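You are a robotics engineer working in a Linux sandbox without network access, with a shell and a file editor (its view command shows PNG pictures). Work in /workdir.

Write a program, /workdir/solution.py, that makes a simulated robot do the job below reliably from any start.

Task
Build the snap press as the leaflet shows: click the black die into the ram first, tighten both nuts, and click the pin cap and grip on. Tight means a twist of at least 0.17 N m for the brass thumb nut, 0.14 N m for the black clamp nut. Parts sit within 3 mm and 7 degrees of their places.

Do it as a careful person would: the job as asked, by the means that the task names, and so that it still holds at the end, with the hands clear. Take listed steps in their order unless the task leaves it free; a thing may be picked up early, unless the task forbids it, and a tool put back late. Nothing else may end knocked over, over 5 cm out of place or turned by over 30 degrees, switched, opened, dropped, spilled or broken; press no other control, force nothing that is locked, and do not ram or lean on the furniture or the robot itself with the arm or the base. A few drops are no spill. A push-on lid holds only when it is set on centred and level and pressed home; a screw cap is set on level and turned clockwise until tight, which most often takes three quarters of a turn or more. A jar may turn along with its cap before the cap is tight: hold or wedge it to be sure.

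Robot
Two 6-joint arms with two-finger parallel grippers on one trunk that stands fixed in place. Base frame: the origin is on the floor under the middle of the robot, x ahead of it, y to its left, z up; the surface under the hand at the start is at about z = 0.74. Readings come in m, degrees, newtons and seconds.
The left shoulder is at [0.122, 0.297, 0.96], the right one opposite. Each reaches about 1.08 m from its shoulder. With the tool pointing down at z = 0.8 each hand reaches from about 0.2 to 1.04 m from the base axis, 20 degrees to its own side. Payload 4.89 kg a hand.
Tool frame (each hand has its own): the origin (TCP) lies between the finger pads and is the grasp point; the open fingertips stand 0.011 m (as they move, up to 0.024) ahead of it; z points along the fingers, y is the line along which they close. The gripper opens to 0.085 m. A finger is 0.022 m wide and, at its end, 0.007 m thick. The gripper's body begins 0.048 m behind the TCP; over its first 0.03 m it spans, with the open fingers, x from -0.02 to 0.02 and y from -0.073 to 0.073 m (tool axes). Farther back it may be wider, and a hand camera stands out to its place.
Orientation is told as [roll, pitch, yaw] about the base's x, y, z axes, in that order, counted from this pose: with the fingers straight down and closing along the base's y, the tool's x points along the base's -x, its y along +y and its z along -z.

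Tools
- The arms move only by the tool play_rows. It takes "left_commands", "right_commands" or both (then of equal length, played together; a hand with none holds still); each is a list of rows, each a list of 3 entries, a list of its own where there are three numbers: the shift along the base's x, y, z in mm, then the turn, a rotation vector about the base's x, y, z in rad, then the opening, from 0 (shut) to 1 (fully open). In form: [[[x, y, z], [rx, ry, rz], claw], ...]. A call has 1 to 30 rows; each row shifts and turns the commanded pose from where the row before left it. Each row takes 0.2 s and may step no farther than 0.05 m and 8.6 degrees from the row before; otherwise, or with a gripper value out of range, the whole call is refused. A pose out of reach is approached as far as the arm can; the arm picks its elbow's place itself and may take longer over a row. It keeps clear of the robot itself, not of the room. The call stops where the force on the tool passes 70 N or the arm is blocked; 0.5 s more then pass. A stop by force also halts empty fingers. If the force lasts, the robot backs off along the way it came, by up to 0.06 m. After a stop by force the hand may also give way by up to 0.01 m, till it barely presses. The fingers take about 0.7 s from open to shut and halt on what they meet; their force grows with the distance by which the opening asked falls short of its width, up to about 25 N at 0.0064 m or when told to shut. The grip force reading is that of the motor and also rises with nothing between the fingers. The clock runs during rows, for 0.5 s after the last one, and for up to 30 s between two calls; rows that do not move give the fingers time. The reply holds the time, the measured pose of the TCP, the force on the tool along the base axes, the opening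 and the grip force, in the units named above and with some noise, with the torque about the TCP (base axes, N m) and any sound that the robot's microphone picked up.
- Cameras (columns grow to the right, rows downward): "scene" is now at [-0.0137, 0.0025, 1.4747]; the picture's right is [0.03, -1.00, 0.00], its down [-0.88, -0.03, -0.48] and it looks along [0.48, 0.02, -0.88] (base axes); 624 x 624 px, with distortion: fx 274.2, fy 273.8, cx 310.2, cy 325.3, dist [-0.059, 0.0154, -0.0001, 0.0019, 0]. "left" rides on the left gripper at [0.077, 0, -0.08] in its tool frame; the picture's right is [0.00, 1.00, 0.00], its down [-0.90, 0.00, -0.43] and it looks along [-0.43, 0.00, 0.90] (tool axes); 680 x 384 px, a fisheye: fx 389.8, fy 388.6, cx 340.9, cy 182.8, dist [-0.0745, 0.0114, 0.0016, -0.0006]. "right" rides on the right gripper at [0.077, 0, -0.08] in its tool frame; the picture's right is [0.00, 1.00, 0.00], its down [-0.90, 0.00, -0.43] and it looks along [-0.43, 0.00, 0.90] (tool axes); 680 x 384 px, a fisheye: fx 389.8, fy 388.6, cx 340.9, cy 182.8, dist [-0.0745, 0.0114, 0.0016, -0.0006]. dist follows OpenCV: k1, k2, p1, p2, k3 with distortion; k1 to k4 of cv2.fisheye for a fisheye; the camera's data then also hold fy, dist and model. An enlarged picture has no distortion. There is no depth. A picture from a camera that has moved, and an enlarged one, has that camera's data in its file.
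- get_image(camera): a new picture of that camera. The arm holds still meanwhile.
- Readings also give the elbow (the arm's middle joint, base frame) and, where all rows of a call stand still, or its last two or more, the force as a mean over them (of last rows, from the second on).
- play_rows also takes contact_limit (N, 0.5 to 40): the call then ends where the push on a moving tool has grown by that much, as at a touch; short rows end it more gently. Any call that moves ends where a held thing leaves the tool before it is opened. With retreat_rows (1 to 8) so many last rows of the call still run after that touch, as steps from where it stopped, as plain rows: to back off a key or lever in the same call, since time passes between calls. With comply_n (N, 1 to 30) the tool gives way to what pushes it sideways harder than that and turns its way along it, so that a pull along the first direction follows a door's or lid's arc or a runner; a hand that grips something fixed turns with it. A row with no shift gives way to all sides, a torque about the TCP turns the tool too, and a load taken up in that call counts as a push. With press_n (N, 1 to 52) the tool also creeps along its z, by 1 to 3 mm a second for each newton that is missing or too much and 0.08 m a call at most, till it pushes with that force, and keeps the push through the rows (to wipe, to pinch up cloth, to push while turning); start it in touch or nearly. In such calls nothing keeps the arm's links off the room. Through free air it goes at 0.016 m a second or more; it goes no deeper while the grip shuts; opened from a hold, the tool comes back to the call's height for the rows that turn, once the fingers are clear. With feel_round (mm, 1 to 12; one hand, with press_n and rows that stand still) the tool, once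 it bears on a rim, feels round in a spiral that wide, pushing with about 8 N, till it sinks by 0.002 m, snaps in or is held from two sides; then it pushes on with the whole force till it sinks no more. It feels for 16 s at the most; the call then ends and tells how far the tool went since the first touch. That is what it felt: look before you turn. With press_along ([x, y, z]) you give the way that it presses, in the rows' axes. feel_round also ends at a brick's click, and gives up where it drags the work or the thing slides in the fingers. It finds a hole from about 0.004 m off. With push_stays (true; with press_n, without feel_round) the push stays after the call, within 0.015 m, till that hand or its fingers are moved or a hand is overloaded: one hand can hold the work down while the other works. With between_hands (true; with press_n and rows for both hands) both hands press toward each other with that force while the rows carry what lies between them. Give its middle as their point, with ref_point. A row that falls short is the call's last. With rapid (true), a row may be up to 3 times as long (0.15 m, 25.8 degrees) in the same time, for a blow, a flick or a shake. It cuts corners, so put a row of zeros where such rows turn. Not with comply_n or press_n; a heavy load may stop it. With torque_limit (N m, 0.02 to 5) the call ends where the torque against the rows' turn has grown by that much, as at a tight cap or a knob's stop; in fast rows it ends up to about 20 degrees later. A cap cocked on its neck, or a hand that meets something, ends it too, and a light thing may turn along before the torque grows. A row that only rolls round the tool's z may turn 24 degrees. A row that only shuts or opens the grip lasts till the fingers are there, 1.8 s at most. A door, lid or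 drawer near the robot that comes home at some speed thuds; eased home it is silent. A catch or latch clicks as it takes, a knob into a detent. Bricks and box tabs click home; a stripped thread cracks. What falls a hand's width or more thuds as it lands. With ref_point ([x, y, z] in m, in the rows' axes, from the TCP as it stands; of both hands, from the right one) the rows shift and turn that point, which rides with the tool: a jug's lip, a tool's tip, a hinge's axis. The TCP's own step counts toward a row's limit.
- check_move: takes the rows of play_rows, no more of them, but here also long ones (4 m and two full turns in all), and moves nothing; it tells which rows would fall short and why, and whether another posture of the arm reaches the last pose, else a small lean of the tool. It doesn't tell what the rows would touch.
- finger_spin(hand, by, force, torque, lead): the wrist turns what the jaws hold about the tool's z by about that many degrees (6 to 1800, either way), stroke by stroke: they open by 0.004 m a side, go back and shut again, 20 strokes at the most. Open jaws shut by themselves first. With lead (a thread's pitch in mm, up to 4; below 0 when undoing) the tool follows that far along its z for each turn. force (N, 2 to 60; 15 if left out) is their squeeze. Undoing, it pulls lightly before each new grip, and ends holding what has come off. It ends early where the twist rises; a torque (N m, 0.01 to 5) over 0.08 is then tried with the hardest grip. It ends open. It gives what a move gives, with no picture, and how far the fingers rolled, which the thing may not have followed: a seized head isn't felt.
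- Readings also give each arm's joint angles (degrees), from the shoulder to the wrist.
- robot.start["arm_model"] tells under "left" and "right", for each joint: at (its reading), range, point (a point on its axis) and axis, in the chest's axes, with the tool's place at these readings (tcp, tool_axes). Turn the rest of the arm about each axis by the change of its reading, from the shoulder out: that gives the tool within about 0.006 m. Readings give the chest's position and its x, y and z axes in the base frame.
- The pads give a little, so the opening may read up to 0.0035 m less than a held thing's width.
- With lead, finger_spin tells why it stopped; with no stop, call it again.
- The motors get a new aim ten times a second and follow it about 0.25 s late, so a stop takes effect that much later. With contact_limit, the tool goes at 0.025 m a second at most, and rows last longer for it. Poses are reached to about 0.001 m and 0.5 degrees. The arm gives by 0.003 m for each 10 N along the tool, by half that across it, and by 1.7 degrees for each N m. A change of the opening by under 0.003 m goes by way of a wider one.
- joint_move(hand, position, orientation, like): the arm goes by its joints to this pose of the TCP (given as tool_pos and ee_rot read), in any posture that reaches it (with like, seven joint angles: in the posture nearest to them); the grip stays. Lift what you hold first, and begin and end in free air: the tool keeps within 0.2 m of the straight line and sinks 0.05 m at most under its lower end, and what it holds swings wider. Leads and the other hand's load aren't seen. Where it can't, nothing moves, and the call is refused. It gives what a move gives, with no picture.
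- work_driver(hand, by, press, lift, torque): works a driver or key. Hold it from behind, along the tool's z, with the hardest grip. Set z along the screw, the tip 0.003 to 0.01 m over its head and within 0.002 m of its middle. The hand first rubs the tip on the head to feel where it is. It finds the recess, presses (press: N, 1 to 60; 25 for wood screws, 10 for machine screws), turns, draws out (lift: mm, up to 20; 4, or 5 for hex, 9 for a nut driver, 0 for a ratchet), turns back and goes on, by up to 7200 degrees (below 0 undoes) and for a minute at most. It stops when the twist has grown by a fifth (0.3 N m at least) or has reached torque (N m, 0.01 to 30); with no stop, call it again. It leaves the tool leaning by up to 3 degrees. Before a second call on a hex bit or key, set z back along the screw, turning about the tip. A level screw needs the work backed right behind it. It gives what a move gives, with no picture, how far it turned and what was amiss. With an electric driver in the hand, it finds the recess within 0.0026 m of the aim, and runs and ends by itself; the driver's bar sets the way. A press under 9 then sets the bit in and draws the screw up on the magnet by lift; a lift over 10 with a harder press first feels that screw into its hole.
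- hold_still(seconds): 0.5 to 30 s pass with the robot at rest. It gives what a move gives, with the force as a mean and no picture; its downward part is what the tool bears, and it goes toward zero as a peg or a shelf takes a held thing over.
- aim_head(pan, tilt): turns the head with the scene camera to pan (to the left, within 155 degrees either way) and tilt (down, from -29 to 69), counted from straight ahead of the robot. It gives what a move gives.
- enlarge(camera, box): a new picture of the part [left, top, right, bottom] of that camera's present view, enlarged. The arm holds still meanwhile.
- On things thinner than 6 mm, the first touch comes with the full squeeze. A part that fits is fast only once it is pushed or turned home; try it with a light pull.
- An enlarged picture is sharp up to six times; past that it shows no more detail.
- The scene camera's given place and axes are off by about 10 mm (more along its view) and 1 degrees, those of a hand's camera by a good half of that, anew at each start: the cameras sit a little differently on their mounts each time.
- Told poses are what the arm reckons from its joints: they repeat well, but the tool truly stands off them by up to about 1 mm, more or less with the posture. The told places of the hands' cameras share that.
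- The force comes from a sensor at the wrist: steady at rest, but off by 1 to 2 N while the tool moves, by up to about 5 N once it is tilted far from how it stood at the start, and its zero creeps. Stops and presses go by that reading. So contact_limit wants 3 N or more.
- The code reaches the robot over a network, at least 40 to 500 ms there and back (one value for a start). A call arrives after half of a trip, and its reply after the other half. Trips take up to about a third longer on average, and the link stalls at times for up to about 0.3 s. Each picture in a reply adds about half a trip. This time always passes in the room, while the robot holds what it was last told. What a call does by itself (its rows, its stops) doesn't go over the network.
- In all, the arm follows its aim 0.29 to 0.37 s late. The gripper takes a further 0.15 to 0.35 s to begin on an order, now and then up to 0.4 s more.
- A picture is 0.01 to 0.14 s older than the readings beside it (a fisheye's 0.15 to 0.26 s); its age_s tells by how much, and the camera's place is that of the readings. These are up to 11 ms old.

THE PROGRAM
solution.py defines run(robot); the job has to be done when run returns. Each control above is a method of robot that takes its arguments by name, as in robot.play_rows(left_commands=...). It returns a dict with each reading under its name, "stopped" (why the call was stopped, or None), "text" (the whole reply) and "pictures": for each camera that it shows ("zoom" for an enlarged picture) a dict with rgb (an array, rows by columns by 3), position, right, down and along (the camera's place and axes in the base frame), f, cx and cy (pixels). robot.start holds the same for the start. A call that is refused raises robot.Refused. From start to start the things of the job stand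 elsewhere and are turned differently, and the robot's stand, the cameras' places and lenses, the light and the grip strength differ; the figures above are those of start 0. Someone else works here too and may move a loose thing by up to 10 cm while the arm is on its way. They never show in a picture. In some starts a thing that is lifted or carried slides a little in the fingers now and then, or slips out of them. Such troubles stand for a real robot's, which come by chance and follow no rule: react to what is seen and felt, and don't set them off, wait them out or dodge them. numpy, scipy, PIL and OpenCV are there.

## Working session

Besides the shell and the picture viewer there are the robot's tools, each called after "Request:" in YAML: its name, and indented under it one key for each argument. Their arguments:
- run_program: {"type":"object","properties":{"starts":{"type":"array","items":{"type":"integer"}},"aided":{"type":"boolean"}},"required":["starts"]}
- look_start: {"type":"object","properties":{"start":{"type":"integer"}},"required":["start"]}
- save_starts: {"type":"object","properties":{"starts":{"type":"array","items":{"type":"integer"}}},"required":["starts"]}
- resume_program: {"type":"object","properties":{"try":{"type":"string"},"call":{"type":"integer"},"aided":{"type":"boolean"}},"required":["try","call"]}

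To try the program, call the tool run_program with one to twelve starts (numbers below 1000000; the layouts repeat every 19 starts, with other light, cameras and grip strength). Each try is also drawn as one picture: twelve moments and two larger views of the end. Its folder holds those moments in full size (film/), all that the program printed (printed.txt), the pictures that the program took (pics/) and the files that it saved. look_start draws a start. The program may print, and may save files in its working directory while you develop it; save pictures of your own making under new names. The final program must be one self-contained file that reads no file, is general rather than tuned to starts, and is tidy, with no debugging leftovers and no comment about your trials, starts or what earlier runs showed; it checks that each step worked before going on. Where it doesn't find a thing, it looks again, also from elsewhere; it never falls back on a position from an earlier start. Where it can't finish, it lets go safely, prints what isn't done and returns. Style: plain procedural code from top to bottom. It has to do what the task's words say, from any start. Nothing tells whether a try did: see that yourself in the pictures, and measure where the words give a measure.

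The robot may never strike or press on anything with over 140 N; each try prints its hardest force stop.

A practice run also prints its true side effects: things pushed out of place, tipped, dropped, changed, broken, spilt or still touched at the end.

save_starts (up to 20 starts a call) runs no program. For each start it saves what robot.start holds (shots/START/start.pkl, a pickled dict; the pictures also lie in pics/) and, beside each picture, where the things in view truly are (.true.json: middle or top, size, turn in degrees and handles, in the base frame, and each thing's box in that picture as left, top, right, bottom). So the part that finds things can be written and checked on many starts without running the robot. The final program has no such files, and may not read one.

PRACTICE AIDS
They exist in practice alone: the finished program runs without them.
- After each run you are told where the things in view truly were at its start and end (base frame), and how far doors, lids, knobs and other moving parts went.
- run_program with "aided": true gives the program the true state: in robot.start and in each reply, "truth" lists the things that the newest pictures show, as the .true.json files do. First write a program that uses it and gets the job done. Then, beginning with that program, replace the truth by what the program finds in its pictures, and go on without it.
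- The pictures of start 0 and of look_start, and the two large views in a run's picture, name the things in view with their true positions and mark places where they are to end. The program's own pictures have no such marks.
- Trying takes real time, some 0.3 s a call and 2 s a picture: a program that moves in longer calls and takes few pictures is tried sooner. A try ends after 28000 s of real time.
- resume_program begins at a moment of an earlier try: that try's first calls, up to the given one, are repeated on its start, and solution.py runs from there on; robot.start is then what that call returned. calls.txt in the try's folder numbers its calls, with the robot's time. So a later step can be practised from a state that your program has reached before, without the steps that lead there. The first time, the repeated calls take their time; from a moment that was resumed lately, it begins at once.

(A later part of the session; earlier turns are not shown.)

```bash
cd /workdir && cat src/60_plan.py src/70_handle.py
```

```text
# ---------------------------------------------------------------- choosing grasps

def grasps(name):
    """The ways to hold a part: tool poses in the part's axes, the part's widths there, and how poor each hold is."""
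    if name not in S["grasps"]:
        info, found = PARTS[name], []
        for (width, points, axes), lean in ((hold, lean) for hold in info["holds"] for lean in range(0, 360, 15)):
            R, reach, boxes = axes @ turn(Y, lean), tip(width), gripper(width + 2.4)
            spots, cloud, centre, options = points @ turn(Y, lean), info["cloud"] @ R, info["centre"] @ R, []
            low, high = spots.min(0), spots.max(0)
            step = max(3, (high[0] - low[0]) / 9)
            sideways = int(((high[0] - low[0]) / 2 + 7) / step)
            for x in (low[0] + high[0]) / 2 + step * np.arange(-sideways, sideways + 1):
                for z in np.arange(low[2] + 4, high[2] + 11, max(1.5, (high[2] - low[2]) / 12)) - reach:
                    on = spots[(abs(spots[:, 0] - x) < 10.5) & (abs(spots[:, 2] - z - reach + 18.5) < 17.5)]
                    if len(on) > 6:
                        mid = on.mean(0)
                        spread = np.sqrt(((on - mid) ** 2).sum(1).mean())
                        strain = info["grams"] * np.linalg.norm((centre - mid)[::2]) / (spread + 1) / 1000
                        depth = z + reach - mid[2]
                        options.append((0.6 * max(4.5 - spread, 0) + strain + ((mid[0] - x) / 9) ** 2 + 0.5 * max(5.5 - depth, 0) + 0.02 * depth, x, z))
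            for cost, x, z in options:
                local = cloud - [x, 0, z]
                local[:, 1] = abs(local[:, 1])
                if cost < 4 and box_gap(local, boxes[:2, 0], boxes[:2, 1]) > 0.8 and box_gap(local, boxes[2:, 0], boxes[2:, 1]) > 3:
                    found += [(pose(R @ [x, 0, z], R @ turn(Z, flip)), width, cost) for flip in ((0,) if info["spins"] else (0, 180))]
        S["grasps"][name] = [np.array(column) for column in zip(*found)]
    return S["grasps"][name]


def station(name, T, cloud, hands=HANDS, way=None, suits=None, extra=0.0):
    """What each hand and grasp costs with the part at T: lying loose, or in its place, which it enters along way (in mm).

    suits(tool poses, grasps) adds a cost of its own. The gaps to the cloud are looked into later, for the best ones only.
    """
    G, widths, _ = grasps(name)
    spins = np.array([T])
    if PARTS[name]["spins"]:
        T = T @ pose(axes=turn(Z, heading(T[2, :2]) * (abs(T[2, 2]) < 0.9999)))
        spins = np.array([T @ pose(axes=turn(Z, a)) for a in range(0, 360, 15)])
    down, askew = (np.einsum("sj,gj->gs", spins[:, 2, :3], G[:, :3, i]) for i in (2, 1))
    g, s = np.nonzero((down < -0.45) & (abs(askew) < 0.24) if way is None else (down < 0.1) & (abs(askew) < 0.4))
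    W = spins[s] @ G[g]
    base = (np.degrees(np.arccos(np.clip(-down[g, s], -1, 1))) / 42) ** 2 + 3 * abs(askew[g, s]) + extra
    for width in np.unique(widths):
        same = widths[g] == width
        room = np.minimum(headroom(W[same], width, 2), headroom(W[same], width + 16, None) - 2)
        base[same] += np.where(room < 1.2, np.inf, 0.3 * np.maximum(3 - room, 0))
    base = base + (suits(W, G[g]) if suits else 0)
    g, s, W, base = (a[np.isfinite(base)] for a in (g, s, W, base))
    cost = np.full((2, len(G), len(spins)), np.inf, np.float32)
    for hand in hands:
        spare, last, balls = posture(hand, W)
        spare = np.min([spare, posture(hand, W + pose(60 * Z) - np.eye(4))[0], (balls[..., 2].min(-1) - S["press"][2, 3] - 70) / 2], axis=0)
        cost[HANDS.index(hand), g, s] = base + np.where(spare < 2, np.inf, np.maximum(25 - spare, 0) * 0.04 + (last / 150) ** 2 * 0.5)
    aside = apply(inv(S["press"]), middle(name, T))[1]
    return dict(spins=spins, cost=cost, best=cost.min(2), cloud=cloud, way=way, sure={}, across=np.where([[aside < 85], [aside > -85]], np.inf, 0))


def backed(W, by):
    return shifted(W, -by * W[:3, 2])


def look_into(name, place, h, g):
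    """Adds the cost of tight gaps for a grasp's best turn at a station; True if that had been done already."""
    s = place["cost"][h, g].argmin()
    if (h, g, s) in place["sure"]:
        return True
    G, widths, _ = grasps(name)
    W, way = place["spins"][s] @ G[g], place["way"]
    if way is None:
        poses, opening, least = [W, backed(W, 14), backed(W, 35), backed(W, HOVER), shifted(W, 15 * Z), shifted(W, 45 * Z)], widths[g] + 14, 1.5
    else:
        poses, opening, least = [W, shifted(W, -way / 2), shifted(W, -way), backed(W, 14), backed(W, 35)], widths[g] + 8, 0.8
    gap = 99
    for T in poses:
        gap = min(gap, clearance(HANDS[h], T, opening, place["cloud"]))
        if gap < least or posture(HANDS[h], T)[0] < 1:
            gap = -np.inf
            break
    if gap > 0 and clearance(HANDS[h], W, widths[g], place["cloud"]) < least:
        gap = -np.inf
    place["sure"][h, g, s] = W
    place["cost"][h, g, s] += 0.15 * max(3 + 5 * (way is None) - gap, 0)
    place["best"][h, g] = place["cost"][h, g].min()
    return False


def free_spots(name, cloud):
    """The roomiest places on the board, two on each side of the frame, not far from the middle of the robot."""
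    local = apply(inv(S["press"]), cloud)
    tall = cKDTree(local[local[:, 2] > 2, :2])
    margin = min(PARTS[name]["size"], 45) + 14
    x, y = np.meshgrid(np.arange(-170 + margin, 111 - margin, 10), np.arange(-430 + margin, 431 - margin, 10))
    spots = np.c_[x.ravel(), y.ravel()]
    room = tall.query(spots)[0]
    world = apply(S["press"], np.c_[spots, 0 * room])
    worth = np.minimum(room, 100) - 0.1 * np.linalg.norm(world[:, :2] - [470, 0], axis=1)
    chosen = []
    for side in (1, -1, 1, -1):
        chosen.append(world[np.where(side * spots[:, 1] > 90, worth, -np.inf).argmax()])
        worth[np.linalg.norm(world - chosen[-1], axis=1) < 130] = -np.inf
    return chosen


def resting(name, spot, down, yaw):
    R = turn(Z, yaw) @ swing(down, -Z)
    T = pose(spot - R @ PARTS[name]["centre"], R)
    return shifted(T, (spot[2] - apply(T, PARTS[name]["skin"])[:, 2].min()) * Z)


def stopovers(name, cloud, hands, downs=None):
    """Stations at which the part can be set down on the board."""
    info, places = PARTS[name], []
    tall = cKDTree(cloud[cloud[:, 2] > S["press"][2, 3] + 2, :2])
    for spot in free_spots(name, cloud):
        for down in downs or info["rests"]:
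            upright = info["spins"] and abs(down[2]) > 0.99
            for yaw in [0] if upright else range(0, 360, 30):
                T = resting(name, spot, down, yaw)
                points = apply(T, info["skin"])
                foot = points[points[:, 2] < spot[2] + 0.7]
                tippy = (middle(name, T)[2] - spot[2]) / max(np.ptp(foot[:, :2], axis=0).max(), 1)
                if tall.query(points[:, :2])[0].min() > 14 and floor(points, -8).min() > spot[2] - 1:
                    places.append(station(name, T, cloud, hands, extra=0.3 * tippy + 0.3 * (info["spins"] and not upright)))
    return places


def plan(name, goals, hands, own_side=False):
    """The first leg of the best way to take a part to one of the goal stations, with up to two stopovers.

    With own_side, the last leg begins on its hand's side of the frame.
    Returns the hand, the grasp's number, the tool's poses at both ends and whether the leg ends at a goal.
    """
    cloud, poor = obstacles(name), grasps(name)[2]
    start, stops = station(name, S["at"][name], cloud, hands), None
    for (h, g) in S["shunned"].get(name, []):
        start["cost"][h, g], start["best"][h, g] = np.inf, np.inf
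    leaving = lambda place, layers, k: place["best"] + poor + layers[k] + (place["across"] if own_side and k == 0 else 0)
    for _ in range(6000):
        arrivals = [np.array([goal["best"] for goal in goals])]
        layers = [arrivals[0].min(0)]
        for k in range(2 * bool(stops)):
            arrivals.append(np.array([stop["best"] + leaving(stop, layers, k).min() + 2.5 for stop in stops]))
            layers.append(arrivals[-1].min(0))
        total = np.array([leaving(start, layers, k) for k in range(len(layers))])
        depth, h, g = np.unravel_index(total.argmin(), total.shape)
        if stops is None and total.min() > 7:
            stops = stopovers(name, cloud, hands)
            continue
        if not np.isfinite(total.min()):
            break
        legs = [(start, h, g)]
        for k in range(depth, -1, -1):
            place = (stops if k else goals)[arrivals[k][:, h, g].argmin()]
            legs.append((place, h, g))
            if k:
                h, g = np.unravel_index(leaving(place, layers, k - 1).argmin(), place["best"].shape)
                legs.append((place, h, g))
        if all([look_into(name, *leg) for leg in legs]):
            ends = [place["sure"][h, g, place["cost"][h, g].argmin()] for place, h, g in legs[:2]]
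            S["last plan"] = round(total.min(), 1).item(), [(HANDS[h], round(angle(p["sure"][h, g, p["cost"][h, g].argmin()][:3, 2], -Z))) for p, h, g in legs]
            return HANDS[legs[0][1]], legs[0][2], ends[0], ends[1], depth == 0
    raise RuntimeError(f"no hand can take the {name} to its place")


# ---------------------------------------------------------------- picking up, carrying and setting down

def box_of(name, T, margin=0):
    return apply(T, corners(PARTS[name]["low"] - margin, PARTS[name]["high"] + margin))


def aligned(name, T, like):
    """The pose T of a round part, turned about its own axis so as to be nearest to the pose like."""
    if not PARTS[name]["spins"]:
        return T
    return pose(T[:3, 3], swing(like[:3, 2], T[:3, 2]) @ like[:3, :3])


def apart(name, T, U):
    """How far the points of a part are from each other, at most, between two of its poses."""
    points = PARTS[name]["skin"]
    return np.linalg.norm(apply(aligned(name, T, U), points) - apply(U, points), axis=1).max()


def look_at_loose(hand, name):
    """Measures a loose part afresh with the hand's camera; if it is not near its last place, it is sought everywhere."""
    old = S["at"][name]
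    view = close_view(hand, box_of(name, old, 22))
    screens, eye, best = screens_for(view, name), view["T"][:3, 3], (0, None)
    points = apply(old, PARTS[name]["skin"])
    if (points[:, 2] - floor(points, 3)).min() > 4:
        T = fit([view], name, old, [3, 3, 0.7, 0.5, 0.5, 0.5], (4, 3, 2, 1, 0.6, 0.4), screens)
        best = likeness(view, name, T, screens), T
    elif inside(view, project(view, middle(name, old))):
        best = identify(view, name, project(view, middle(name, old)), 8 + 0.15 * PARTS[name]["size"], screens, old)
        lean = 8 if may_lean(name, best[1]) else 0.2
        T = fit([view], name, best[1], [2, 2, 0.4 + 0.15 * lean, lean, lean, 3], (1, 0.7, 0.5, 0.4), screens)
        rest = nearest_rest(name, T)
        if np.linalg.norm(rotvec(rest)) < np.radians(3.5 if PARTS[name]["spins"] else 2):
            T = fit([view], name, grounded(name, turned(T, rest, middle(name, T)), eye), [2, 2, 0.4, 0.2, 0.2, 3], (0.7, 0.5, 0.4), screens)
        best = likeness(view, name, T, screens, True), T
    if best[0] > 0.62:
        S["at"][name] = aligned(name, best[1], old) if angle(best[1][:3, 2], old[:3, 2]) < 45 else best[1]
        if name == "spring" and angle(best[1][:3, 2], old[:3, 2]) > 135:
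            S["at"][name] = aligned(name, best[1] @ UPENDED, old)
    else:
        del S["at"][name]
        if take_stock(wide_view(hand), [name]):
            seek([name])
    return apart(name, S["at"][name], old)


def holding(hand):
    """Whether the fingers still stand apart by the width of what they took."""
    return -5 < opening_of(hand) - S["width"][hand] < 2.5


def look_in_hand(hand):
    """Measures how the part sits in the fingers; False, with the hand emptied, if it is no longer there."""
    name, H = S["held"][hand]
    if holding(hand):
        view = close_view(hand, box_of(name, tool(hand) @ H, 5))
        base, info, screens = view["tool"], PARTS[name], finger_mesh(hand, view["tool"])
        centre, best = pose(apply(H, info["centre"])), (0, None)
        for slid in (False, True):
            starts = [H]
            if slid:
                poses = [base @ turned(H, turn(Y, a), np.array([0, 0, tip(S["width"][hand]) - 7])) for a in range(-60, 61, 5)]
                ranked = scan(view, info["shape"], info["colour"], info["cloud"], poses, middle(name, base @ H), info["size"], 14)[:4]
                down = inv(base)[:3, :3] @ view["T"][:3, 1]
                starts = [shifted(inv(base) @ T, down * slide[1] / pixels_per_mm(view, middle(name, T))) for _, T, slide in ranked]
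            for start in starts:
                moved = lambda x: nudged(centre, x) @ inv(centre) @ start
                spread = [6, 0.5, 6, 0.01, 0.1, 0.01] if slid else [1.2, 0.5, 1, 0.01, 0.04, 0.01]
                x = adjust(lambda x: [(view, info["shape"], base @ moved(x), screens)], spread, (2.5, 2, 1.4, 1, 0.7, 0.5, 0.35, 0.25))
                best = max(best, (likeness(view, name, base @ moved(x), screens) - 0.03 * slid, moved(x)), key=lambda b: b[0])
            if best[0] > 0.85:
                break
        if best[0] > 0.5:
            S["held"][hand] = name, best[1]
        return True
    S["held"][hand], S["width"][hand] = None, 0
    return False


def grip(hand, width):
    """Shuts the fingers on something that wide; True if they met it."""
    S["width"][hand] = width
    set_claw(hand, width - 9)
    return holding(hand)


def ungrip(hand, by=8):
    """Opens the fingers by a little; what they held stays where it is."""
    if S["held"][hand]:
        name, H = S["held"][hand]
        S["at"][name] = tool(hand) @ H
    set_claw(hand, S["width"][hand] + by)
    S["held"][hand], S["width"][hand] = None, 0


def seize(hand, name, g, W):
    """Shuts the fingers on a part with grasp g, the tool about at W; False if it lies otherwise than thought, or is not met."""
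    G, width = grasps(name)[0][g], grasps(name)[1][g]
    park(OTHER[hand])
    S["claw"][hand] = width + 14
    go(hand, backed(W, HOVER))
    if look_at_loose(hand, name) > 4 + 0.04 * PARTS[name]["size"]:
        return False
    T = aligned(name, S["at"][name], W @ inv(G))
    W = shifted(T @ G, max(1.2 - headroom(T @ G, width, 2), 0) * Z)
    play(hand, [backed(W, 24)], stride=30)
    if play(hand, [W], stride=5, contact_limit=7)["stopped"] or not grip(hand, width):
        back_off(hand, name)
        return False
    del S["at"][name]
    H = inv(tool(hand)) @ T
    H = turned(H, swing(H[:3, :3] @ G[:3, 1], Y), np.zeros(3))
    S["held"][hand] = name, shifted(H, -apply(H, G[:3, 3])[1] * Y)
    return True


def back_off(hand, name):
    """Opens the fingers after a grasp that failed, and looks where the part is now."""
    set_claw(hand, max(S["claw"][hand], opening_of(hand) + 14))
    S["width"][hand] = 0
    play(hand, [backed(S["aim"][hand], HOVER)], stride=25)
    look_at_loose(hand, name)


def take(hand, name, g, W):
    """Picks a loose part up; False if it did not come along."""
    if not seize(hand, name, g, W):
        return False
    W, T = S["aim"][hand], tool(hand) @ S["held"][hand][1]
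    play(hand, [shifted(W, h * Z) for h in (2, 5, 12, 45)], stride=15)
    if not look_in_hand(hand):
        S["at"][name] = T
        back_off(hand, name)
    return bool(S["held"][hand])


def carry(hand, W):
    """Takes the held part to the tool pose W and measures it there; False, with the part found again, if it fell."""
    name = S["held"][hand][0]
    try:
        go(hand, W)
    except RuntimeError:
        if holding(hand):
            raise
    if look_in_hand(hand):
        return True
    seek([name])
    return False


def set_down(hand, W):
    """Lowers the held part on to the board with the tool about at W, lets go and backs away."""
    name, H = S["held"][hand]
    T = W @ H
    if carry(hand, shifted(W, 30 * Z)):
        H = S["held"][hand][1]
        T = turned(W @ H, nearest_rest(name, W @ H), middle(name, T))
        T = shifted(T, (S["press"][2, 3] - apply(T, PARTS[name]["skin"])[:, 2].min()) * Z)
        W = T @ inv(H)
        play(hand, [shifted(W, 3 * Z)], stride=12, twist=4)
        play(hand, [shifted(W, -2.5 * Z)], stride=0.7, contact_limit=3)
        ungrip(hand, 12)
        play(hand, [backed(S["aim"][hand], 12), backed(S["aim"][hand], HOVER)], stride=15)
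        look_at_loose(hand, name)


def bring(name, goals, pick=True):
    """Gets the part into a hand so that it can go to one of goals(); returns the hand and the tool's pose at that goal.

    Without pick, the part is only laid where a hand can take it up in that way while the other one is busy at the frame.
    """
    S["shunned"][name] = []
    for _ in range(10):
        hand, g, W, then, last = plan(name, goals(), [hand for hand in HANDS if hand != S["busy"]], bool(S["busy"]) or not pick)
        if last and not pick:
            return hand, then
        if take(hand, name, g, W):
            if last:
                return hand, then
            set_down(hand, then)
    raise RuntimeError(f"the {name} cannot be picked up")
```

```bash
cd /workdir && cat src/80_build.py
```

```text
# ---------------------------------------------------------------- putting parts in place

def pose_of(name):
    return S["press"] if name == "frame" else S["at"][name]


def seat_of(name, base=None):
    """A part's pose in its place, the way in, and how many mm before its seat it enters."""
    on, offset, way, depth, _ = SEATS[name]
    base = pose_of(on) if base is None else base
    return base @ offset, base[:3, :3] @ way, depth


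def tool_for(hand, seat):
    """The tool's pose with the held part in the seat."""
    name, H = S["held"][hand]
    return aligned(name, seat, S["aim"][hand] @ H) @ inv(H)


def region(name):
    """Which of the edge points of what the part sits on lie near its seat."""
    centre, half = SEATS[name][4]
    return (np.abs(PARTS[SEATS[name][0]]["shape"]["point"] - centre) < half).all(1)


def vantage(hand, name, hover):
    """The tool pose near hover from which the hand's camera sees most of the part's seat."""
    on, cloud, load = SEATS[name][0], obstacles(hand=OTHER[hand]), S["held"][hand]
    shape = {key: value if key == "tri" else value[region(name)] for key, value in PARTS[on]["shape"].items()}
    side = unit(np.cross(Z, hover[:3, 1]))
    best = -np.inf, hover
    for by in [a * side + b * hover[:3, 1] + c * Z for a in (0, 35, -35, 70, -70) for b in (0, 45, -45) for c in (0, 35)]:
        T = shifted(hover, by)
        if not by.any() or (posture(hand, T)[0] > 2 and clearance(hand, T, S["width"][hand], cloud, load) > 8):
            view = dict(lens_at(hand, T), tool=T)
            seen = len(outline(shape, pose_of(on), view, screens_for(view, on), 400))
            best = max(best, (np.log(seen + 3) - np.linalg.norm(by) / 110 - 0.3 * by.any(), T), key=lambda b: b[0])
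    return best[1]


def sight(hand, name):
    """The pose of what the part sits on, as the hand's camera sees it near the seat."""
    on = SEATS[name][0]
    view = close_view(hand, apply(pose_of(on), PARTS[on]["shape"]["point"][region(name)]), 14)
    spread = dict(frame=[1, 1, 0.3, 0.1, 0.1, 0.15], head=[1, 1, 0.3, 0.3, 0.3, 1], lever=[1, 1, 1, 0.3, 2, 2])[on]
    return fit([view], on, pose_of(on), spread, (3, 2.5, 2, 1.4, 1, 0.7, 0.5, 0.4), screens_for(view, on))


def press_on(hand, way, force, seconds, **options):
    return play(hand, [S["aim"][hand]], rest=int(5 * seconds), press_n=force, press_along=way.round(4).tolist(), **options)


def relax(hand, idle):
    """Backs off till the tool hardly presses on anything; idle is the force that it reads in free air."""
    for _ in range(3):
        load, z = force_on(hand) - idle, tool(hand)[:3, 2]
        if np.linalg.norm(load) < 2.5:
            break
        shift_by(hand, 0.15 * load + 0.2 * (load @ z) * z, 4, rest=2)
    S["aim"][hand] = tool(hand)


def slide_in(hand, seat, way, depth, push=10, slack=1.8, feel=True):
    """Slides the held part along way into its seat, where it meets a stop; True if it got to within slack mm of it."""
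    short = lambda: (seat - tool(hand) @ S["held"][hand][1])[:3, 3] @ way
    settle(hand, shifted(tool_for(hand, seat), -(depth + 3) * way), way)
    S["idle"][hand] = force_on(hand)
    for limit in (push, 1.4 * push):
        if short() > slack:
            shift_by(hand, (short() + 0.4 * push) * way, 1.5, rest=0, contact_limit=limit)
    if short() > slack and feel:
        press_on(hand, way, push, 1 + short() / 12, feel_round=3)
    arrived = short() < slack
    relax(hand, S["idle"][hand])
    return arrived


def is_fast(hand, way, load):
    """Pulls lightly at the held part and gives it back; True if that takes a load of so many newtons."""
    start = S["aim"][hand]
    shift_by(hand, -3.5 * way, 0.7, rest=0, contact_limit=4)
    pulled = (force_on(hand) - S["idle"][hand]) @ way
    play(hand, [S["aim"][hand]], rest=4)
    pulled = max(pulled, (force_on(hand) - S["idle"][hand]) @ way)
    play(hand, [start], stride=0.7, rest=0, contact_limit=3)
    return pulled > load


def click_in(hand, seat, way, depth):
    """Pushes the held part into its seat till it is latched there; True if it then stands a light pull."""
    load = 0.9 if S["held"][hand][0] == "black die" else 2.5
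    if not slide_in(hand, seat, way, depth, 10, 3, False):
        return False
    for force in (0, 15, 20):
        if force:
            press_on(hand, way, force, 1.2)
            relax(hand, S["idle"][hand])
        if is_fast(hand, way, load):
            return True
    return False


def probe_in(hand, seat, way, depth):
    """Slides the lever between the cheeks, a little above the ram, and tries farther to either side where it meets one of them."""
    for aside in (0, 0.6, -0.6, 1.2, -1.2, 0.3, -0.3, 1.8, -1.8, 2.4, -2.4):
        W = shifted(tool_for(hand, seat), aside * np.cross(Z, way))
        settle(hand, shifted(W, -(depth + 3) * way), way)
        if not shift_by(hand, 9 * way, 1.2, rest=0, contact_limit=4)["stopped"]:
            if not shift_by(hand, (depth - 6) * way, 2, contact_limit=8)["stopped"]:
                return True
        shift_by(hand, -((tool(hand) - W)[:3, 3] @ way + depth + 3) * way, 4)
    return False


def seat_stations(name, hands=HANDS, suits=None, beside=()):
    """The part's seat as a goal for the planner; beside are points to be kept clear as well."""
    seat, way, depth = seat_of(name)
    seats = [seat] + [seat @ UPENDED] * (name == "spring")
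    return [station(name, T, np.vstack([obstacles(name), *beside]), hands, (depth + 15) * way, suits) for T in seats]


def install(name, enter=slide_in, goals=None, start=None):
    """Takes a part to its seat and gets it in with enter; returns the hand, which still holds it.

    start(hand, seat) may choose the tool's pose at the seat once the part is in the hand.
    """
    hand, on = None, SEATS[name][0]
    for _ in range(6):
        if not (hand and S["held"][hand]):
            hand, W = bring(name, goals or (lambda: seat_stations(name)))
        seat, way, depth = seat_of(name)
        if name == "spring" and (W @ S["held"][hand][1])[2, 2] < 0:
            S["held"][hand] = name, S["held"][hand][1] @ UPENDED
        H = S["held"][hand][1]
        W = start(hand, seat) if start else aligned(name, seat, W @ H) @ inv(H)
        hover = shifted(W, -(depth + 15) * way)
        look = vantage(hand, name, hover)
        if not carry(hand, look) or (on == "ram" and look_at_loose(hand, on) > 5):
            continue
        base = pose_of(on) if on == "ram" else sight(hand, name)
        if on != "frame":
            S["at"][on] = base
        seat, way, depth = seat_of(name, base)
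        W = tool_for(hand, seat)
        if not np.allclose(look, hover):
            go(hand, shifted(W, -(depth + 15) * way))
        if enter(hand, seat, way, depth) and holding(hand):
            return hand
        shift_by(hand, -((tool(hand) - W)[:3, 3] @ way + depth + 15) * way, 4)
    raise RuntimeError(f"the {name} does not go into its place")


def withdraw(hand):
    S["busy"] = None if S["busy"] == hand else S["busy"]
    ungrip(hand)
    play(hand, [backed(S["aim"][hand], 12), backed(S["aim"][hand], 45)], stride=15)


def confirm(hand, name):
    """Looks at a part that was let go of, and fails unless it sits in its place."""
    view = close_view(hand, box_of(name, S["at"][name], 10))
    screens, seat = screens_for(view, name), seat_of(name)[0]
    T = fit([view], name, S["at"][name], [1, 1, 1, 1.2, 1.2, 1.2], (3, 2, 1.4, 1, 0.7, 0.5), screens)
    if support(view, PARTS[name]["shape"], T, screens, 0.5).mean() < 0.35:
        seek([name])
    else:
        S["at"][name] = T
    if np.linalg.norm(middle(name, S["at"][name]) - middle(name, seat)) > 3 or angle(S["at"][name][:3, 2], seat[:3, 2]) > 6:
        raise RuntimeError(f"the {name} does not sit in its place")


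# ---------------------------------------------------------------- nuts

def axial(W, G):
    """Only grasps from above the top of a round part, along its axis, will do."""
    return np.where((G[:, 2, 2] < -0.999) & (np.hypot(G[:, 0, 3], G[:, 1, 3]) < 1), 0, np.inf)


def free_sweep(hand, seat):
    """The tool's pose at the start of the longest clockwise stroke that it has room for on a nut, and that stroke in degrees."""
    cloud, W = obstacles(), tool_for(hand, seat)
    poses = [turned(W, turn(Z, heading(seat[:3, 0]) - heading(W[:3, 1]) - a), seat[:3, 3]) for a in range(0, 360, 3)]
    free = [spare > 4 and min(clearance(hand, shifted(T, h * Z), S["width"][hand] + 6, cloud) for h in (0, 8)) > 1.2
            for T, spare in zip(poses, posture(hand, np.array(poses))[0])]
    runs = np.array([(free * 2 + [False]).index(False, i) - i for i in range(len(free))])
    best = np.argmax(runs + 3 * np.array([T[:3, 0] @ W[:3, 0] for T in poses]))
    return poses[best], 3 * (min(runs[best], 61) - 1)


def run_down(hand, sweep, step):
    """Turns the nut by as many strokes as one call holds; returns their number, and whether the twist rose."""
    z, wide = S["aim"][hand][:3, 2], S["width"][hand] + 6
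    rolls = lambda by, most, claw: [[[0, 0, 0], (z * np.radians(by) / (abs(by) // most + 1)).tolist(), claw / 85]] * int(abs(by) // most + 1)
    stroke = rolls(0, 1, 0) + rolls(sweep, step, 0) + rolls(0, 1, 0) + rolls(0, 1, wide) + rolls(-sweep, 22, wide)
    count, S["claw"][hand] = max(30 // len(stroke), 1), wide
    if order("play_rows", **{hand + "_commands": stroke * count}, torque_limit=0.09)["stopped"]:
        S["aim"][hand] = tool(hand)
        set_claw(hand, wide)
        return count / 2, True
    return count, False


def nip_up(hand, sweep, aim):
    """Turns the nut by one slow stroke, till the twist reaches aim; returns the highest twist that held for two steps."""
    start, twist = S["aim"][hand], lambda reply: reply[hand + "_torque"][2]
    zero = np.mean([twist(order("hold_still", seconds=0.5)) for _ in range(4)])
    set_claw(hand, 0)
    readings = [0, 0]
    for by in np.arange(3, min(sweep, 60) + 1, 3):
        readings.append(twist(play(hand, [turned(start, turn(Z, -by), start[:3, 3])], rest=0)) - zero)
        if np.mean(readings[-2:]) > aim or (by > 14 and max(readings) < 0.06):
            break
    set_claw(hand, S["width"][hand] + 6)
    return np.convolve(readings, [0.5, 0.5]).max()


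def tighten(name, pitch, tight):
    """Sets a nut on its stud and turns it down till it takes a twist safely above tight."""
    enter = lambda hand, seat, way, depth: slide_in(hand, seat, way, depth, 5, depth - 2, False)
    hand = install(name, enter, lambda: seat_stations(name, suits=axial), lambda hand, seat: free_sweep(hand, seat)[0])
    seat, top = seat_of(name)[0], tool(hand)
    sweep = min(free_sweep(hand, seat)[1], 108)
    length, turns, twists = (top @ S["held"][hand][1] - seat)[2, 3], 0, [0]
    while max(twists) < tight + 0.07 and sum(twist > 0.75 * tight for twist in twists) < 3 and turns < length / pitch + 4:
        strokes, risen = (0, True) if twists[-1] > 0.06 else run_down(hand, sweep, 22 if (turns + 1.3) * pitch < length else 7)
        turns += strokes * sweep / 360
        play(hand, [shifted(top, -min(turns * pitch, length) * Z)], rest=0)
        if risen:
            twists.append(nip_up(hand, sweep, tight + 0.07))
            turns += 0.05
            play(hand, [shifted(top, -min(turns * pitch, length) * Z)])
    withdraw(hand)
    confirm(hand, name)
    if max(twists) < tight + 0.01:
        raise RuntimeError(f"the {name} takes a twist of only {max(twists):.2f} N m")


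# ---------------------------------------------------------------- the steps of the leaflet

def leaning(towards, degrees):
    """A cost for tool poses that do not point about so many degrees off the vertical, towards a direction in the press's axes."""
    aim = S["press"][:3, :3] @ (np.sin(np.radians(degrees)) * towards - np.cos(np.radians(degrees)) * Z)
    return lambda W, G: (angle(W[:, :3, 2], aim) / 20) ** 2


def ram_stands():
    """Whether the ram stands firmly on its flange, where a hand can get at its top."""
    T = S["at"]["ram"]
    return angle(T[:3, 2], Z) < 2.5 and np.ptp(floor(apply(T, ring(4, 0)), 0)) < 1 and np.isfinite(seat_stations("black die", suits=axial)[0]["best"]).any()


def click_die():
    for _ in range(3):
        if not ram_stands():
            set_down(*bring("ram", lambda: stopovers("ram", obstacles("ram"), HANDS, [-Z])))
    hand = install("black die", click_in)
    withdraw(hand)
    confirm(hand, "black die")
    del S["at"]["black die"]
    S["at"]["ram with die"] = S["at"].pop("ram")


def put_on(name, push=10, slack=1.8, feel=True):
    hand = install(name, lambda *place: slide_in(*place, push, slack, feel))
    withdraw(hand)
    confirm(hand, name)


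def line_up_eye():
    """Brings the hole in the lever, which the left hand holds, in line with those in the cheeks, as the right hand's camera sees them."""
    if not take_viewpoint("right", apply(S["at"]["head"], [-10, 0, 78]), 260, (80, 100, 60, 120), (55, 42, 68)):
        raise RuntimeError("the right hand finds no place from which to see the lever")
    for _ in range(4):
        lever = tool("left") @ S["held"]["left"][1]
        view = close_view("right", np.vstack([box_of("lever", lever, 5), apply(S["at"]["head"], corners([-17, -17, 20], [60, 17, 95]))]))
        reaches = 3, 2, 1.4, 1, 0.7, 0.5, 0.4
        S["at"]["head"] = head = fit([view], "head", S["at"]["head"], [1, 0.7, 1, 0.2, 0.5, 0.3], reaches, screens_for(view, "head"))
        lever = shifted(lever, -apply(inv(head), lever[:3, 3])[1] * head[:3, 1])
        lever = fit([view], "lever", lever, [1.5, 0.2, 1.5, 0.2, 1.5, 0.2], reaches, screens_for(view, "lever"))
        S["held"]["left"] = "lever", inv(tool("left")) @ lever
        seat, across_it = shifted(seat_of("lever")[0], -3.6 * Z), head[:3, 1]
        miss, pitch = (seat - lever)[:3, 3], rotvec(seat[:3, :3] @ lever[:3, :3].T) @ across_it
        miss -= (miss @ across_it) * across_it
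        if np.linalg.norm(miss) < 0.7:
            return
        goal = turned(S["aim"]["left"], turn(across_it, np.degrees(pitch)), lever[:3, 3])
        play("left", [goal, shifted(goal, miss)], stride=1, twist=1, rest=2)
    if np.linalg.norm(miss) > 1.5:
        raise RuntimeError("the lever's hole does not come in line with the cheeks")


def hinge_lever():
    """The left hand holds the lever while the right one pushes the pin through; then the right one backs the pin for the cap."""
    pin_goals = lambda: seat_stations("pin", ["right"], leaning(Y, 40))
    W = bring("pin", pin_goals, pick=False)[1]
    room = [arm_cloud("right", shifted(W, -back * S["press"][:3, 1]), 45) for back in (0, 50)]
    bring("cap", lambda: seat_stations("cap", ["left"], leaning(-Y, 40), room[:1]), pick=False)
    S["busy"] = install("lever", probe_in, lambda: seat_stations("lever", ["left"], leaning(X, 20), room))
    line_up_eye()
    install("pin", lambda *place: slide_in(*place, 7), pin_goals)
    withdraw("left")
    S["busy"] = "right"


def click_cap():
    install("cap", click_in, lambda: seat_stations("cap", ["left"], leaning(-Y, 40)))
    for hand in HANDS:
        withdraw(hand)
    confirm("left", "cap")
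    confirm("right", "pin")


def click_grip():
    hand = install("grip", click_in)
    withdraw(hand)
    confirm(hand, "grip")
```

```bash
cd /workdir && cat src/50_survey.py src/55_find.py
```

```text
# ---------------------------------------------------------------- where the board and the cameras really are

def tint(view, points):
    """The middling colour at those of the points that the view takes in."""
    uv = project(view, points)
    return np.median(sample(view["rgb"], uv[inside(view, uv)][None])[0], axis=0)


def mat_points():
    x, y = np.meshgrid(np.arange(-160, 101, 17), np.arange(-420, 421, 17))
    return apply(S["press"], np.stack([x, y, 0 * x], -1)[abs(y) > 75])


def fixtures(view, P, lines=True):
    things = np.vstack([FRAME["tri"], FITTINGS["tri"]])
    return [(view, FRAME, P, None), (view, FITTINGS, P, apply(P, FRAME["tri"])),
            (view, GRID if lines else BOARD, P, apply(P, things))]


def refixed(view, fix):
    return dict(view, T=view["told"] @ fix)


def find_board(view):
    """The rough pose of the press, from the green of its board."""
    best, start = (-np.inf, None), S["press"]
    for yaw in range(-30, 31, 2):
        P = pose(start[:3, 3], turn(Z, yaw))
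        x, y = np.meshgrid(np.arange(-500, 501, 5.0), np.arange(-850, 851, 5.0))
        r, g, b = np.moveaxis(np.log(sample(view["rgb"], project(view, apply(P, np.stack([x, y, 0 * x], -1)))) + 6.0), 2, 0)
        green = (g - r).clip(-0.3, 0.45)
        inner, outer = cv2.blur(green, (57, 173)), cv2.blur(green, (65, 181))
        score = (inner - (outer * 65 * 181 - inner * 57 * 173) / (65 * 181 - 57 * 173))[86:-86, 28:-28]
        at = np.unravel_index(score.argmax(), score.shape)
        if score[at] > best[0]:
            best = score[at], P @ pose([x[86:, 28:][at] + 30, y[86:, 28:][at], 0])
    if best[0] < 0.1:
        raise RuntimeError("the kit's board is not in sight")
    return best[1]


def align_scene(views, reaches, lines):
    """Corrects the scene camera's pose by the board and the frame; returns the corrected views."""
    fix, aim = S["fix"]["scene"], pose(apply(inv(views[0]["told"] @ S["fix"]["scene"]), S["press"][:3, 3]))
    fixed = lambda x: fix @ nudged(aim, x) @ inv(aim)
    x = adjust(lambda x: [item for view in views for item in fixtures(refixed(view, fixed(x)), S["press"], lines)],
               [15, 15, 20, 0.03, 0.03, 0.03], reaches)
    S["fix"]["scene"] = fixed(x)
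    return [refixed(view, fixed(x)) for view in views]


def find_leaflet(view):
    """The pose of the leaflet that stands behind the board, from its white face; None if none shows."""
    P = S["press"]
    paper = (hue(view, "steel") > 0.3) | (view["rgb"].min(2) > 235)
    paper = cv2.morphologyEx(paper.astype(np.uint8), cv2.MORPH_OPEN, np.ones((3, 3)))
    paper = cv2.morphologyEx(paper, cv2.MORPH_CLOSE, np.ones((25, 25))).astype(np.float32)
    y, up = np.meshgrid(np.arange(-250, 251, 10.0) + 5, np.arange(-35, 100, 10.0))
    face = np.stack([up * np.where(up > 0, 97 / 265, 1), y, up.clip(0)], -1).reshape(-1, 3)
    sign = np.where((abs(y) < 210) & (up > 0), 1.0, -1.0).ravel()
    guesses = [P @ pose([x, side, -9], turn(Z, yaw)) for x in range(115, 260, 8) for side in range(-200, 201, 10) for yaw in range(-24, 25, 3)]
    scores = (sample(paper, project(view, np.array([apply(T, face) for T in guesses]))) - 0.5) @ sign / len(sign)
    if scores.max() < 0.2:
        return None
    moved = lambda x: nudged(guesses[scores.argmax()], [x[0], x[1], 0, 0, 0, x[2]] * np.ones(6))
    return moved(adjust(lambda x: [(view, LEAFLET, moved(x), apply(P, FRAME["tri"]))], [8, 8, 0.05], (6, 4, 2)))


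def move_world(P):
    """Takes P as the press's pose, and everything that was found beside the press along with it."""
    change = P @ inv(S["press"])
    told = S["lens"]["scene"]["told"]
    S["fix"]["scene"] = inv(told) @ change @ told @ S["fix"]["scene"]
    S.update(press=P, at={name: change @ T for name, T in S["at"].items()}, leaflets=[change @ T for T in S["leaflets"]],
             strays=[apply(change, cloud) for cloud in S["strays"]])


def align_hands(views, board_known):
    """Finds how the hands' cameras sit on their mounts, and where the press stands, from views of the frame and the board's lines."""
    P, centre, fix = S["press"], apply(S["press"], [0, 0, 15]), dict(S["fix"])
    press = lambda x: nudged(P, np.r_[x[:3], 0, 0, x[3]])
    fixes = lambda x: {hand: nudged(fix[hand], x[4 + 6 * i:10 + 6 * i]) for i, hand in enumerate(HANDS)}
    spread = np.array(([0.3, 0.3, 0.3, 0.001] if board_known else [20, 20, 5, 0.03]) + [5, 5, 12, 0.012, 0.012, 0.012] * 2)
    seen = []
    for view in views:
        if inside(view, project(view, centre), 40):
            _, _, slide = scan(view, FRAME, "blue", S["fixed"][np.abs(S["fixed"][:, 1]) < 61], [P], centre, 60, 55)[0]
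            seen.append((view, project(view, centre) + slide))
    misses = lambda x: np.concatenate([x / spread] + [
        (project(refixed(view, fixes(x)[view["camera"]]), apply(press(x), [0, 0, 15])) - uv) / 3 for view, uv in seen])
    x = least_squares(misses, np.zeros(16), x_scale=spread, loss="soft_l1").x
    for reaches, lines in (((10, 7, 5), False), ((5, 3, 2, 1.5, 1, 1), True)):
        staged = lambda x: [item for view in views for item in fixtures(refixed(view, fixes(x)[view["camera"]]), press(x), lines)]
        x = adjust(staged, spread, reaches, x, 400)
    move_world(press(x))
    S["fix"].update(fixes(x))
    return min(np.concatenate([support(*item, 0.6) for item in fixtures(refixed(view, S["fix"][view["camera"]]), S["press"])[::2]]).mean()
               for view in views)


# ---------------------------------------------------------------- finding parts

def middle(name, T):
    return apply(T, PARTS[name]["centre"])


def grounded(name, T, eye):
    """T slid along the line of sight till the part rests on the board or table."""
    ray = middle(name, T) - eye
    for _ in range(2):
        points = apply(T, PARTS[name]["skin"])
        least, most = ((points[:, 2] - floor(points, rim)).min() for rim in (3, -3))
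        T = shifted(T, -ray * (max(least, 0) + min(most, 0)) / ray[2])
    return T


def may_lean(name, T):
    """Whether the part lies over the board's edge or against one of its fittings."""
    points = apply(T, PARTS[name]["skin"])
    heights = np.r_[floor(points, 3), floor(points, -3)]
    low, high = points.min(0)[None], points.max(0)[None]
    return np.ptp(heights) > 1 or box_gap(apply(S["press"], S["fixed"][S["fixed"][:, 2] > 3]), low, high) < 4


def nearest_rest(name, T):
    """The least rotation that would lay the part in one of its resting poses."""
    down = -T[2, :3]
    ways = PARTS[name]["rests"]
    if PARTS[name]["spins"]:
        ways = [turn(Z, heading(down)) @ way for way in ways]
    return swing(T[:3, :3] @ min(ways, key=lambda way: angle(way, down)), -Z)


def fit(views, name, T, spread, reaches, screens=None):
    """The pose near T that fits the views best; spread is how far off T may be, in mm and degrees about the base's axes."""
    centre = pose(middle(name, T))
    moved = lambda x: nudged(centre, x) @ inv(centre) @ T
    spread = np.r_[spread[:3], np.radians(spread[3:])]
    return moved(adjust(lambda x: [(view, PARTS[name]["shape"], moved(x), screens) for view in views], spread, reaches))


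def likeness(view, name, T, screens=None, loose=False):
    """About 1 where the picture shows the part at T, and under 0.5 where it does not."""
    info, centre = PARTS[name], middle(name, T)
    scale = pixels_per_mm(view, centre)
    edges = support(view, info["shape"], T, screens, 0.3 + 0.35 / scale + 0.3 * (name == "spring")).mean()
    small = cropped(view, project(view, centre), (1.4 * info["size"] + 6) * scale, min(1, 45 / info["size"] / scale))
    body, colour = silhouette(small, info["shape"], T), hue(small, info["colour"])
    free = np.ones_like(body) if screens is None else 1 - silhouette(small, dict(tri=screens), np.eye(4))
    halo = (cv2.dilate(body, np.ones((11, 11))) - cv2.dilate(body, np.ones((3, 3)))) * free
    filled, spilt, clear = ((c * mask).sum() / (mask.sum() + 1) for c, mask in ((colour, body * free), (colour, halo), (hue(small, "ground"), halo)))
    shown = inside(view, project(view, apply(T, info["skin"]))).mean()
    score = edges + 0.4 * (min(filled * (2.5 if info["colour"] == "steel" else 1.2), 1) - 1.5 * spilt) - loose * max(0.45 - clear, 0)
    return score * min(shown + 0.15, 1)


def identify(view, name, uv, window, screens=None, guess=None):
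    """The likeness and the pose of the best fit of a loose part near the pixel uv."""
    info, eye = PARTS[name], view["T"][:3, 3]
    centred = lambda R, at: grounded(name, pose(spot_at(view, at, S["press"][2, 3]) - R @ info["centre"], R), eye)
    kinds = [[centred(turn(Z, yaw) @ swing(down, -Z), uv) for yaw in
              ([0] if info["spins"] and abs(down[2]) > 0.99 else range(0, 360, 12 if info["spins"] else 8))] for down in info["rests"]]
    if info["spins"] and any(may_lean(name, T) for kind in kinds for T in kind[::6]):
        kinds.append([centred(turn(Z, yaw) @ turn(Y, tilt), uv) for tilt in (20, 42, 65, 115, 140) for yaw in range(0, 360, 24)])
    kind_of = {id(T): k for k, kind in enumerate(kinds) for T in kind}
    ranked = scan(view, info["shape"], info["colour"], info["cloud"], sum(kinds, []), middle(name, kinds[0][0]), info["size"], window)
    tried, best = [], (-1, None)
    if guess is not None and ranked:
        ranked.append((ranked[0][0], guess, project(view, middle(name, guess)) - uv))
    for rough, T, slide in ranked:
        kind, axes = kind_of.get(id(T), -1), T[:3, 2:3] if info["spins"] else T[:3, :3]
        alike = [other for k, other in tried if k == kind]
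        if rough > ranked[0][0] - 0.2 and len(alike) < 3 - (len(tried) > 4) * 2 and all(np.abs(axes - other).max() > 0.3 for other in alike):
            tried.append((kind, axes))
            T = centred(T[:3, :3], uv + slide)
            lean = 15 if kind == len(info["rests"]) else 7 if kind < 0 or may_lean(name, T) else 0.2
            coarse = max(info["size"] / 11, 2)
            for reaches in ((coarse, coarse, coarse * 0.6), (coarse * 0.6, 1, 0.8, 0.6)):
                T = grounded(name, fit([view], name, T, [5, 5, 0.3, lean, lean, 10], reaches, screens), eye)
            tilt = np.degrees(np.linalg.norm(rotvec(nearest_rest(name, T))))
            best = max(best, (likeness(view, name, T, screens, True) - min(tilt, 10) * 0.008, T), key=lambda b: b[0])
    return best


def blobs(view, colour, known):
    """The middles, in pixels, and the areas, in square mm, of the patches of a colour outside the known mask."""
    scale = pixels_per_mm(view, spot_at(view, np.array(view["rgb"].shape[1::-1]) / 2, S["press"][2, 3]))
    disc = lambda mm: cv2.getStructuringElement(cv2.MORPH_ELLIPSE, (int(mm * scale) | 1,) * 2)
    mask = (hue(view, colour) > 0.5).astype(np.uint8) * (1 - cv2.dilate(known, disc(4)))
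    if colour == "steel":
        mask = cv2.morphologyEx(mask, cv2.MORPH_CLOSE, disc(2.5))
    mask = cv2.morphologyEx(cv2.morphologyEx(mask, cv2.MORPH_OPEN, disc(3.5)), cv2.MORPH_CLOSE, disc(7))
    _, _, stats, middles = cv2.connectedComponentsWithStats(mask)
    return [(uv, area / scale ** 2) for uv, area in zip(middles[1:], stats[1:, 4]) if area > 30 * scale ** 2]


def search(view, names, screens=None):
    """Looks for the named parts in an enlarged picture; returns the pose of each that it finds."""
    things = [(FRAME, S["press"]), (FITTINGS, S["press"])] + [(LEAFLET, T) for T in S["leaflets"]]
    things += [(PARTS[name]["shape"], T) for name, T in S["at"].items() if name not in names]
    things += [(dict(tri=screens), np.eye(4))] * (screens is not None)
    known, found = np.max([silhouette(view, *thing) for thing in things], axis=0), {}
    for colour in sorted({PARTS[name]["colour"] for name in names}):
        kin, spots = [name for name in names if PARTS[name]["colour"] == colour], blobs(view, colour, known)
        scores, poses = np.zeros((len(kin), len(spots))), {}
        for i, j in np.ndindex(scores.shape):
            info, (uv, area) = PARTS[kin[i]], spots[j]
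            share = area / np.sort(info["high"] - info["low"])[1:].prod()
            if (0.02 if colour == "steel" else 0.1) < share < 3.5:
                window = info["size"] * (0.9 if colour == "steel" or share < 0.35 else 0.45)
                scores[i, j], poses[i, j] = identify(view, kin[i], uv, window, screens)
        for i, j in sorted(zip(*linear_sum_assignment(scores * (scores > 0.68), maximize=True)), key=lambda ij: -scores[ij]):
            if scores[i, j] > 0.68 and not any(overlap(kin[i], poses[i, j], *other) for other in found.items()):
                found[kin[i]] = poses[i, j]
                S.setdefault("scores", {})[kin[i]] = scores[i, j]
    return found


def overlap(name, T, other, U):
    """Whether two parts at these poses would take up the same room."""
    near = lambda a, A, b, B: np.linalg.norm(apply(A, PARTS[a]["cloud"]) - middle(b, B), axis=1).min() < 12
    return near(name, T, other, U) or near(other, U, name, T)


def screens_for(view, *but):
    """The triangles of all that may hide something in the view: the frame, the fingers and every part but the named ones."""
    things = [(PARTS[name]["shape"], T) for name, T in dict(S["at"], frame=S["press"]).items() if name not in but] + [(FITTINGS, S["press"])]
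    tri = [apply(T, shape["tri"]) for shape, T in things]
    for hand, load in S["held"].items():
        T = view["tool"] if hand == view["camera"] else tool(hand)
        tri.append(finger_mesh(hand, T))
        if load and load[0] not in but:
            tri.append(apply(T @ load[1], PARTS[load[0]]["shape"]["tri"]))
    tri = np.vstack(tri)
    uv = project(view, tri)
    return tri[(uv.max(1) > 0).all(1) & (uv.min(1) < view["rgb"].shape[1::-1]).all(1)]


def scene_tiles():
    """Enlarged pictures from the scene camera that cover the board and the table around it."""
    return [close_view("scene", apply(S["press"], corners([x - 150, y - 145, 0], [x + 150, y + 145, 40])), 2)
            for x in (-140, 160) for y in (420, 140, -140, -420)]


def take_stock(view, names):
    """Looks for the named parts in a view, twice, as one part may hide another; returns those not found."""
    for _ in range(2):
        found = search(view, names, screens_for(view, *names)) if names else {}
        S["at"].update(found)
        names = [name for name in names if name not in found]
        if not found:
            break
    return names


def take_viewpoint(hand, target, distance, yaws, slants):
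    """Takes the hand's camera to the first place that it reaches of those from which it sees the target so; False if there is none."""
    cloud = obstacles(hand=OTHER[hand])
    for T in (viewpoint(hand, target, distance, yaw, slant) for slant in slants for yaw in yaws):
        if posture(hand, T)[0] > 3 and clearance(hand, T, 85, cloud) > 20 and travel(hand, T):
            set_claw(hand, 85)
            return True
    return False


def wide_view(hand):
    return close_view(hand, apply(tool(hand), corners([-200, -200, 81], [200, 200, 81])))


def seek(names):
    """Finds the named parts anew: with the scene camera, then with each hand's camera from several places."""
    for name in names:
        S["at"].pop(name, None)
    free = [hand for hand in HANDS if not S["held"][hand]]
    for hand in free:
        park(hand)
    names = take_stock(plan_view(scene_tiles(), [-285, -560], [300, 560], 1.6), names)
    for x, y in ((-170, 350), (-170, 90), (90, 350), (90, 130), (-60, 540), (-60, 230)):
        for hand in free:
            target = apply(S["press"], [x, SIDE[hand] * y, 0])
            yaws = heading(target - S["arm"][hand]["base"]) + np.array([0, 45, -45, 90, -90, 135, -135])
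            if names and take_viewpoint(hand, target, 360, yaws, (8, 20, 32)):
                names = take_stock(wide_view(hand), names)
                park(hand)
    if names:
        raise RuntimeError("not found: " + ", ".join(names))


def survey():
    """Finds the board, the leaflet and every part, and how the three cameras really sit."""
    for hand in HANDS:
        park(hand)
    order("aim_head", pan=0, tilt=56)
    S["press"] = find_board(whole_view("scene"))
    sight = S["press"][:3, 3] - S["lens"]["scene"]["T"][:3, 3]
    order("aim_head", pan=float(heading(sight)), tilt=float(90 - angle(sight, -Z)))
    view = whole_view("scene")
    S["press"] = find_board(view)
    for depth in (0, 30, -30):
        S["fix"]["scene"] = pose([0, 0, depth])
        view, = align_scene([view], (20, 14, 10, 7, 5, 4, 3), False)
        tiles = align_scene(scene_tiles(), (5, 3, 2, 1), True)
        if np.concatenate([support(*fixtures(tile, S["press"])[2], 0.6) for tile in tiles]).mean() > 0.6:
            break
    else:
        raise RuntimeError("the board does not look as it should")
    plan = plan_view(tiles, [-285, -560], [300, 560], 1.6)
    S["mat"]["scene"] = tint(plan, mat_points())
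    S["leaflets"] = [T for T in [find_leaflet(plan)] if T is not None]
    S["at"] = {name: S["press"] @ T for name, T in CRADLED.items()}
    missing = take_stock(plan, [name for name in PARTS if name not in (*CRADLED, "frame", "ram with die")])
    views = []
    for hand in HANDS:
        set_claw(hand, 85)
        for y, yaw, slant, distance in ((110, 0, 8, 400), (50, -80, 25, 340), (40, 0, 45, 330), (50, 80, 22, 340)):
            if travel(hand, viewpoint(hand, apply(S["press"], [-40, SIDE[hand] * y, 0]), distance, SIDE[hand] * yaw, slant)):
                views.append(wide_view(hand))
                S["mat"].setdefault(hand, tint(views[-1], mat_points()))
        park(hand)
    if len(S["mat"]) < 3 or align_hands(views, False) < 0.25:
        raise RuntimeError("the hands' cameras do not make out the frame")
    if missing:
        seek(missing)
```

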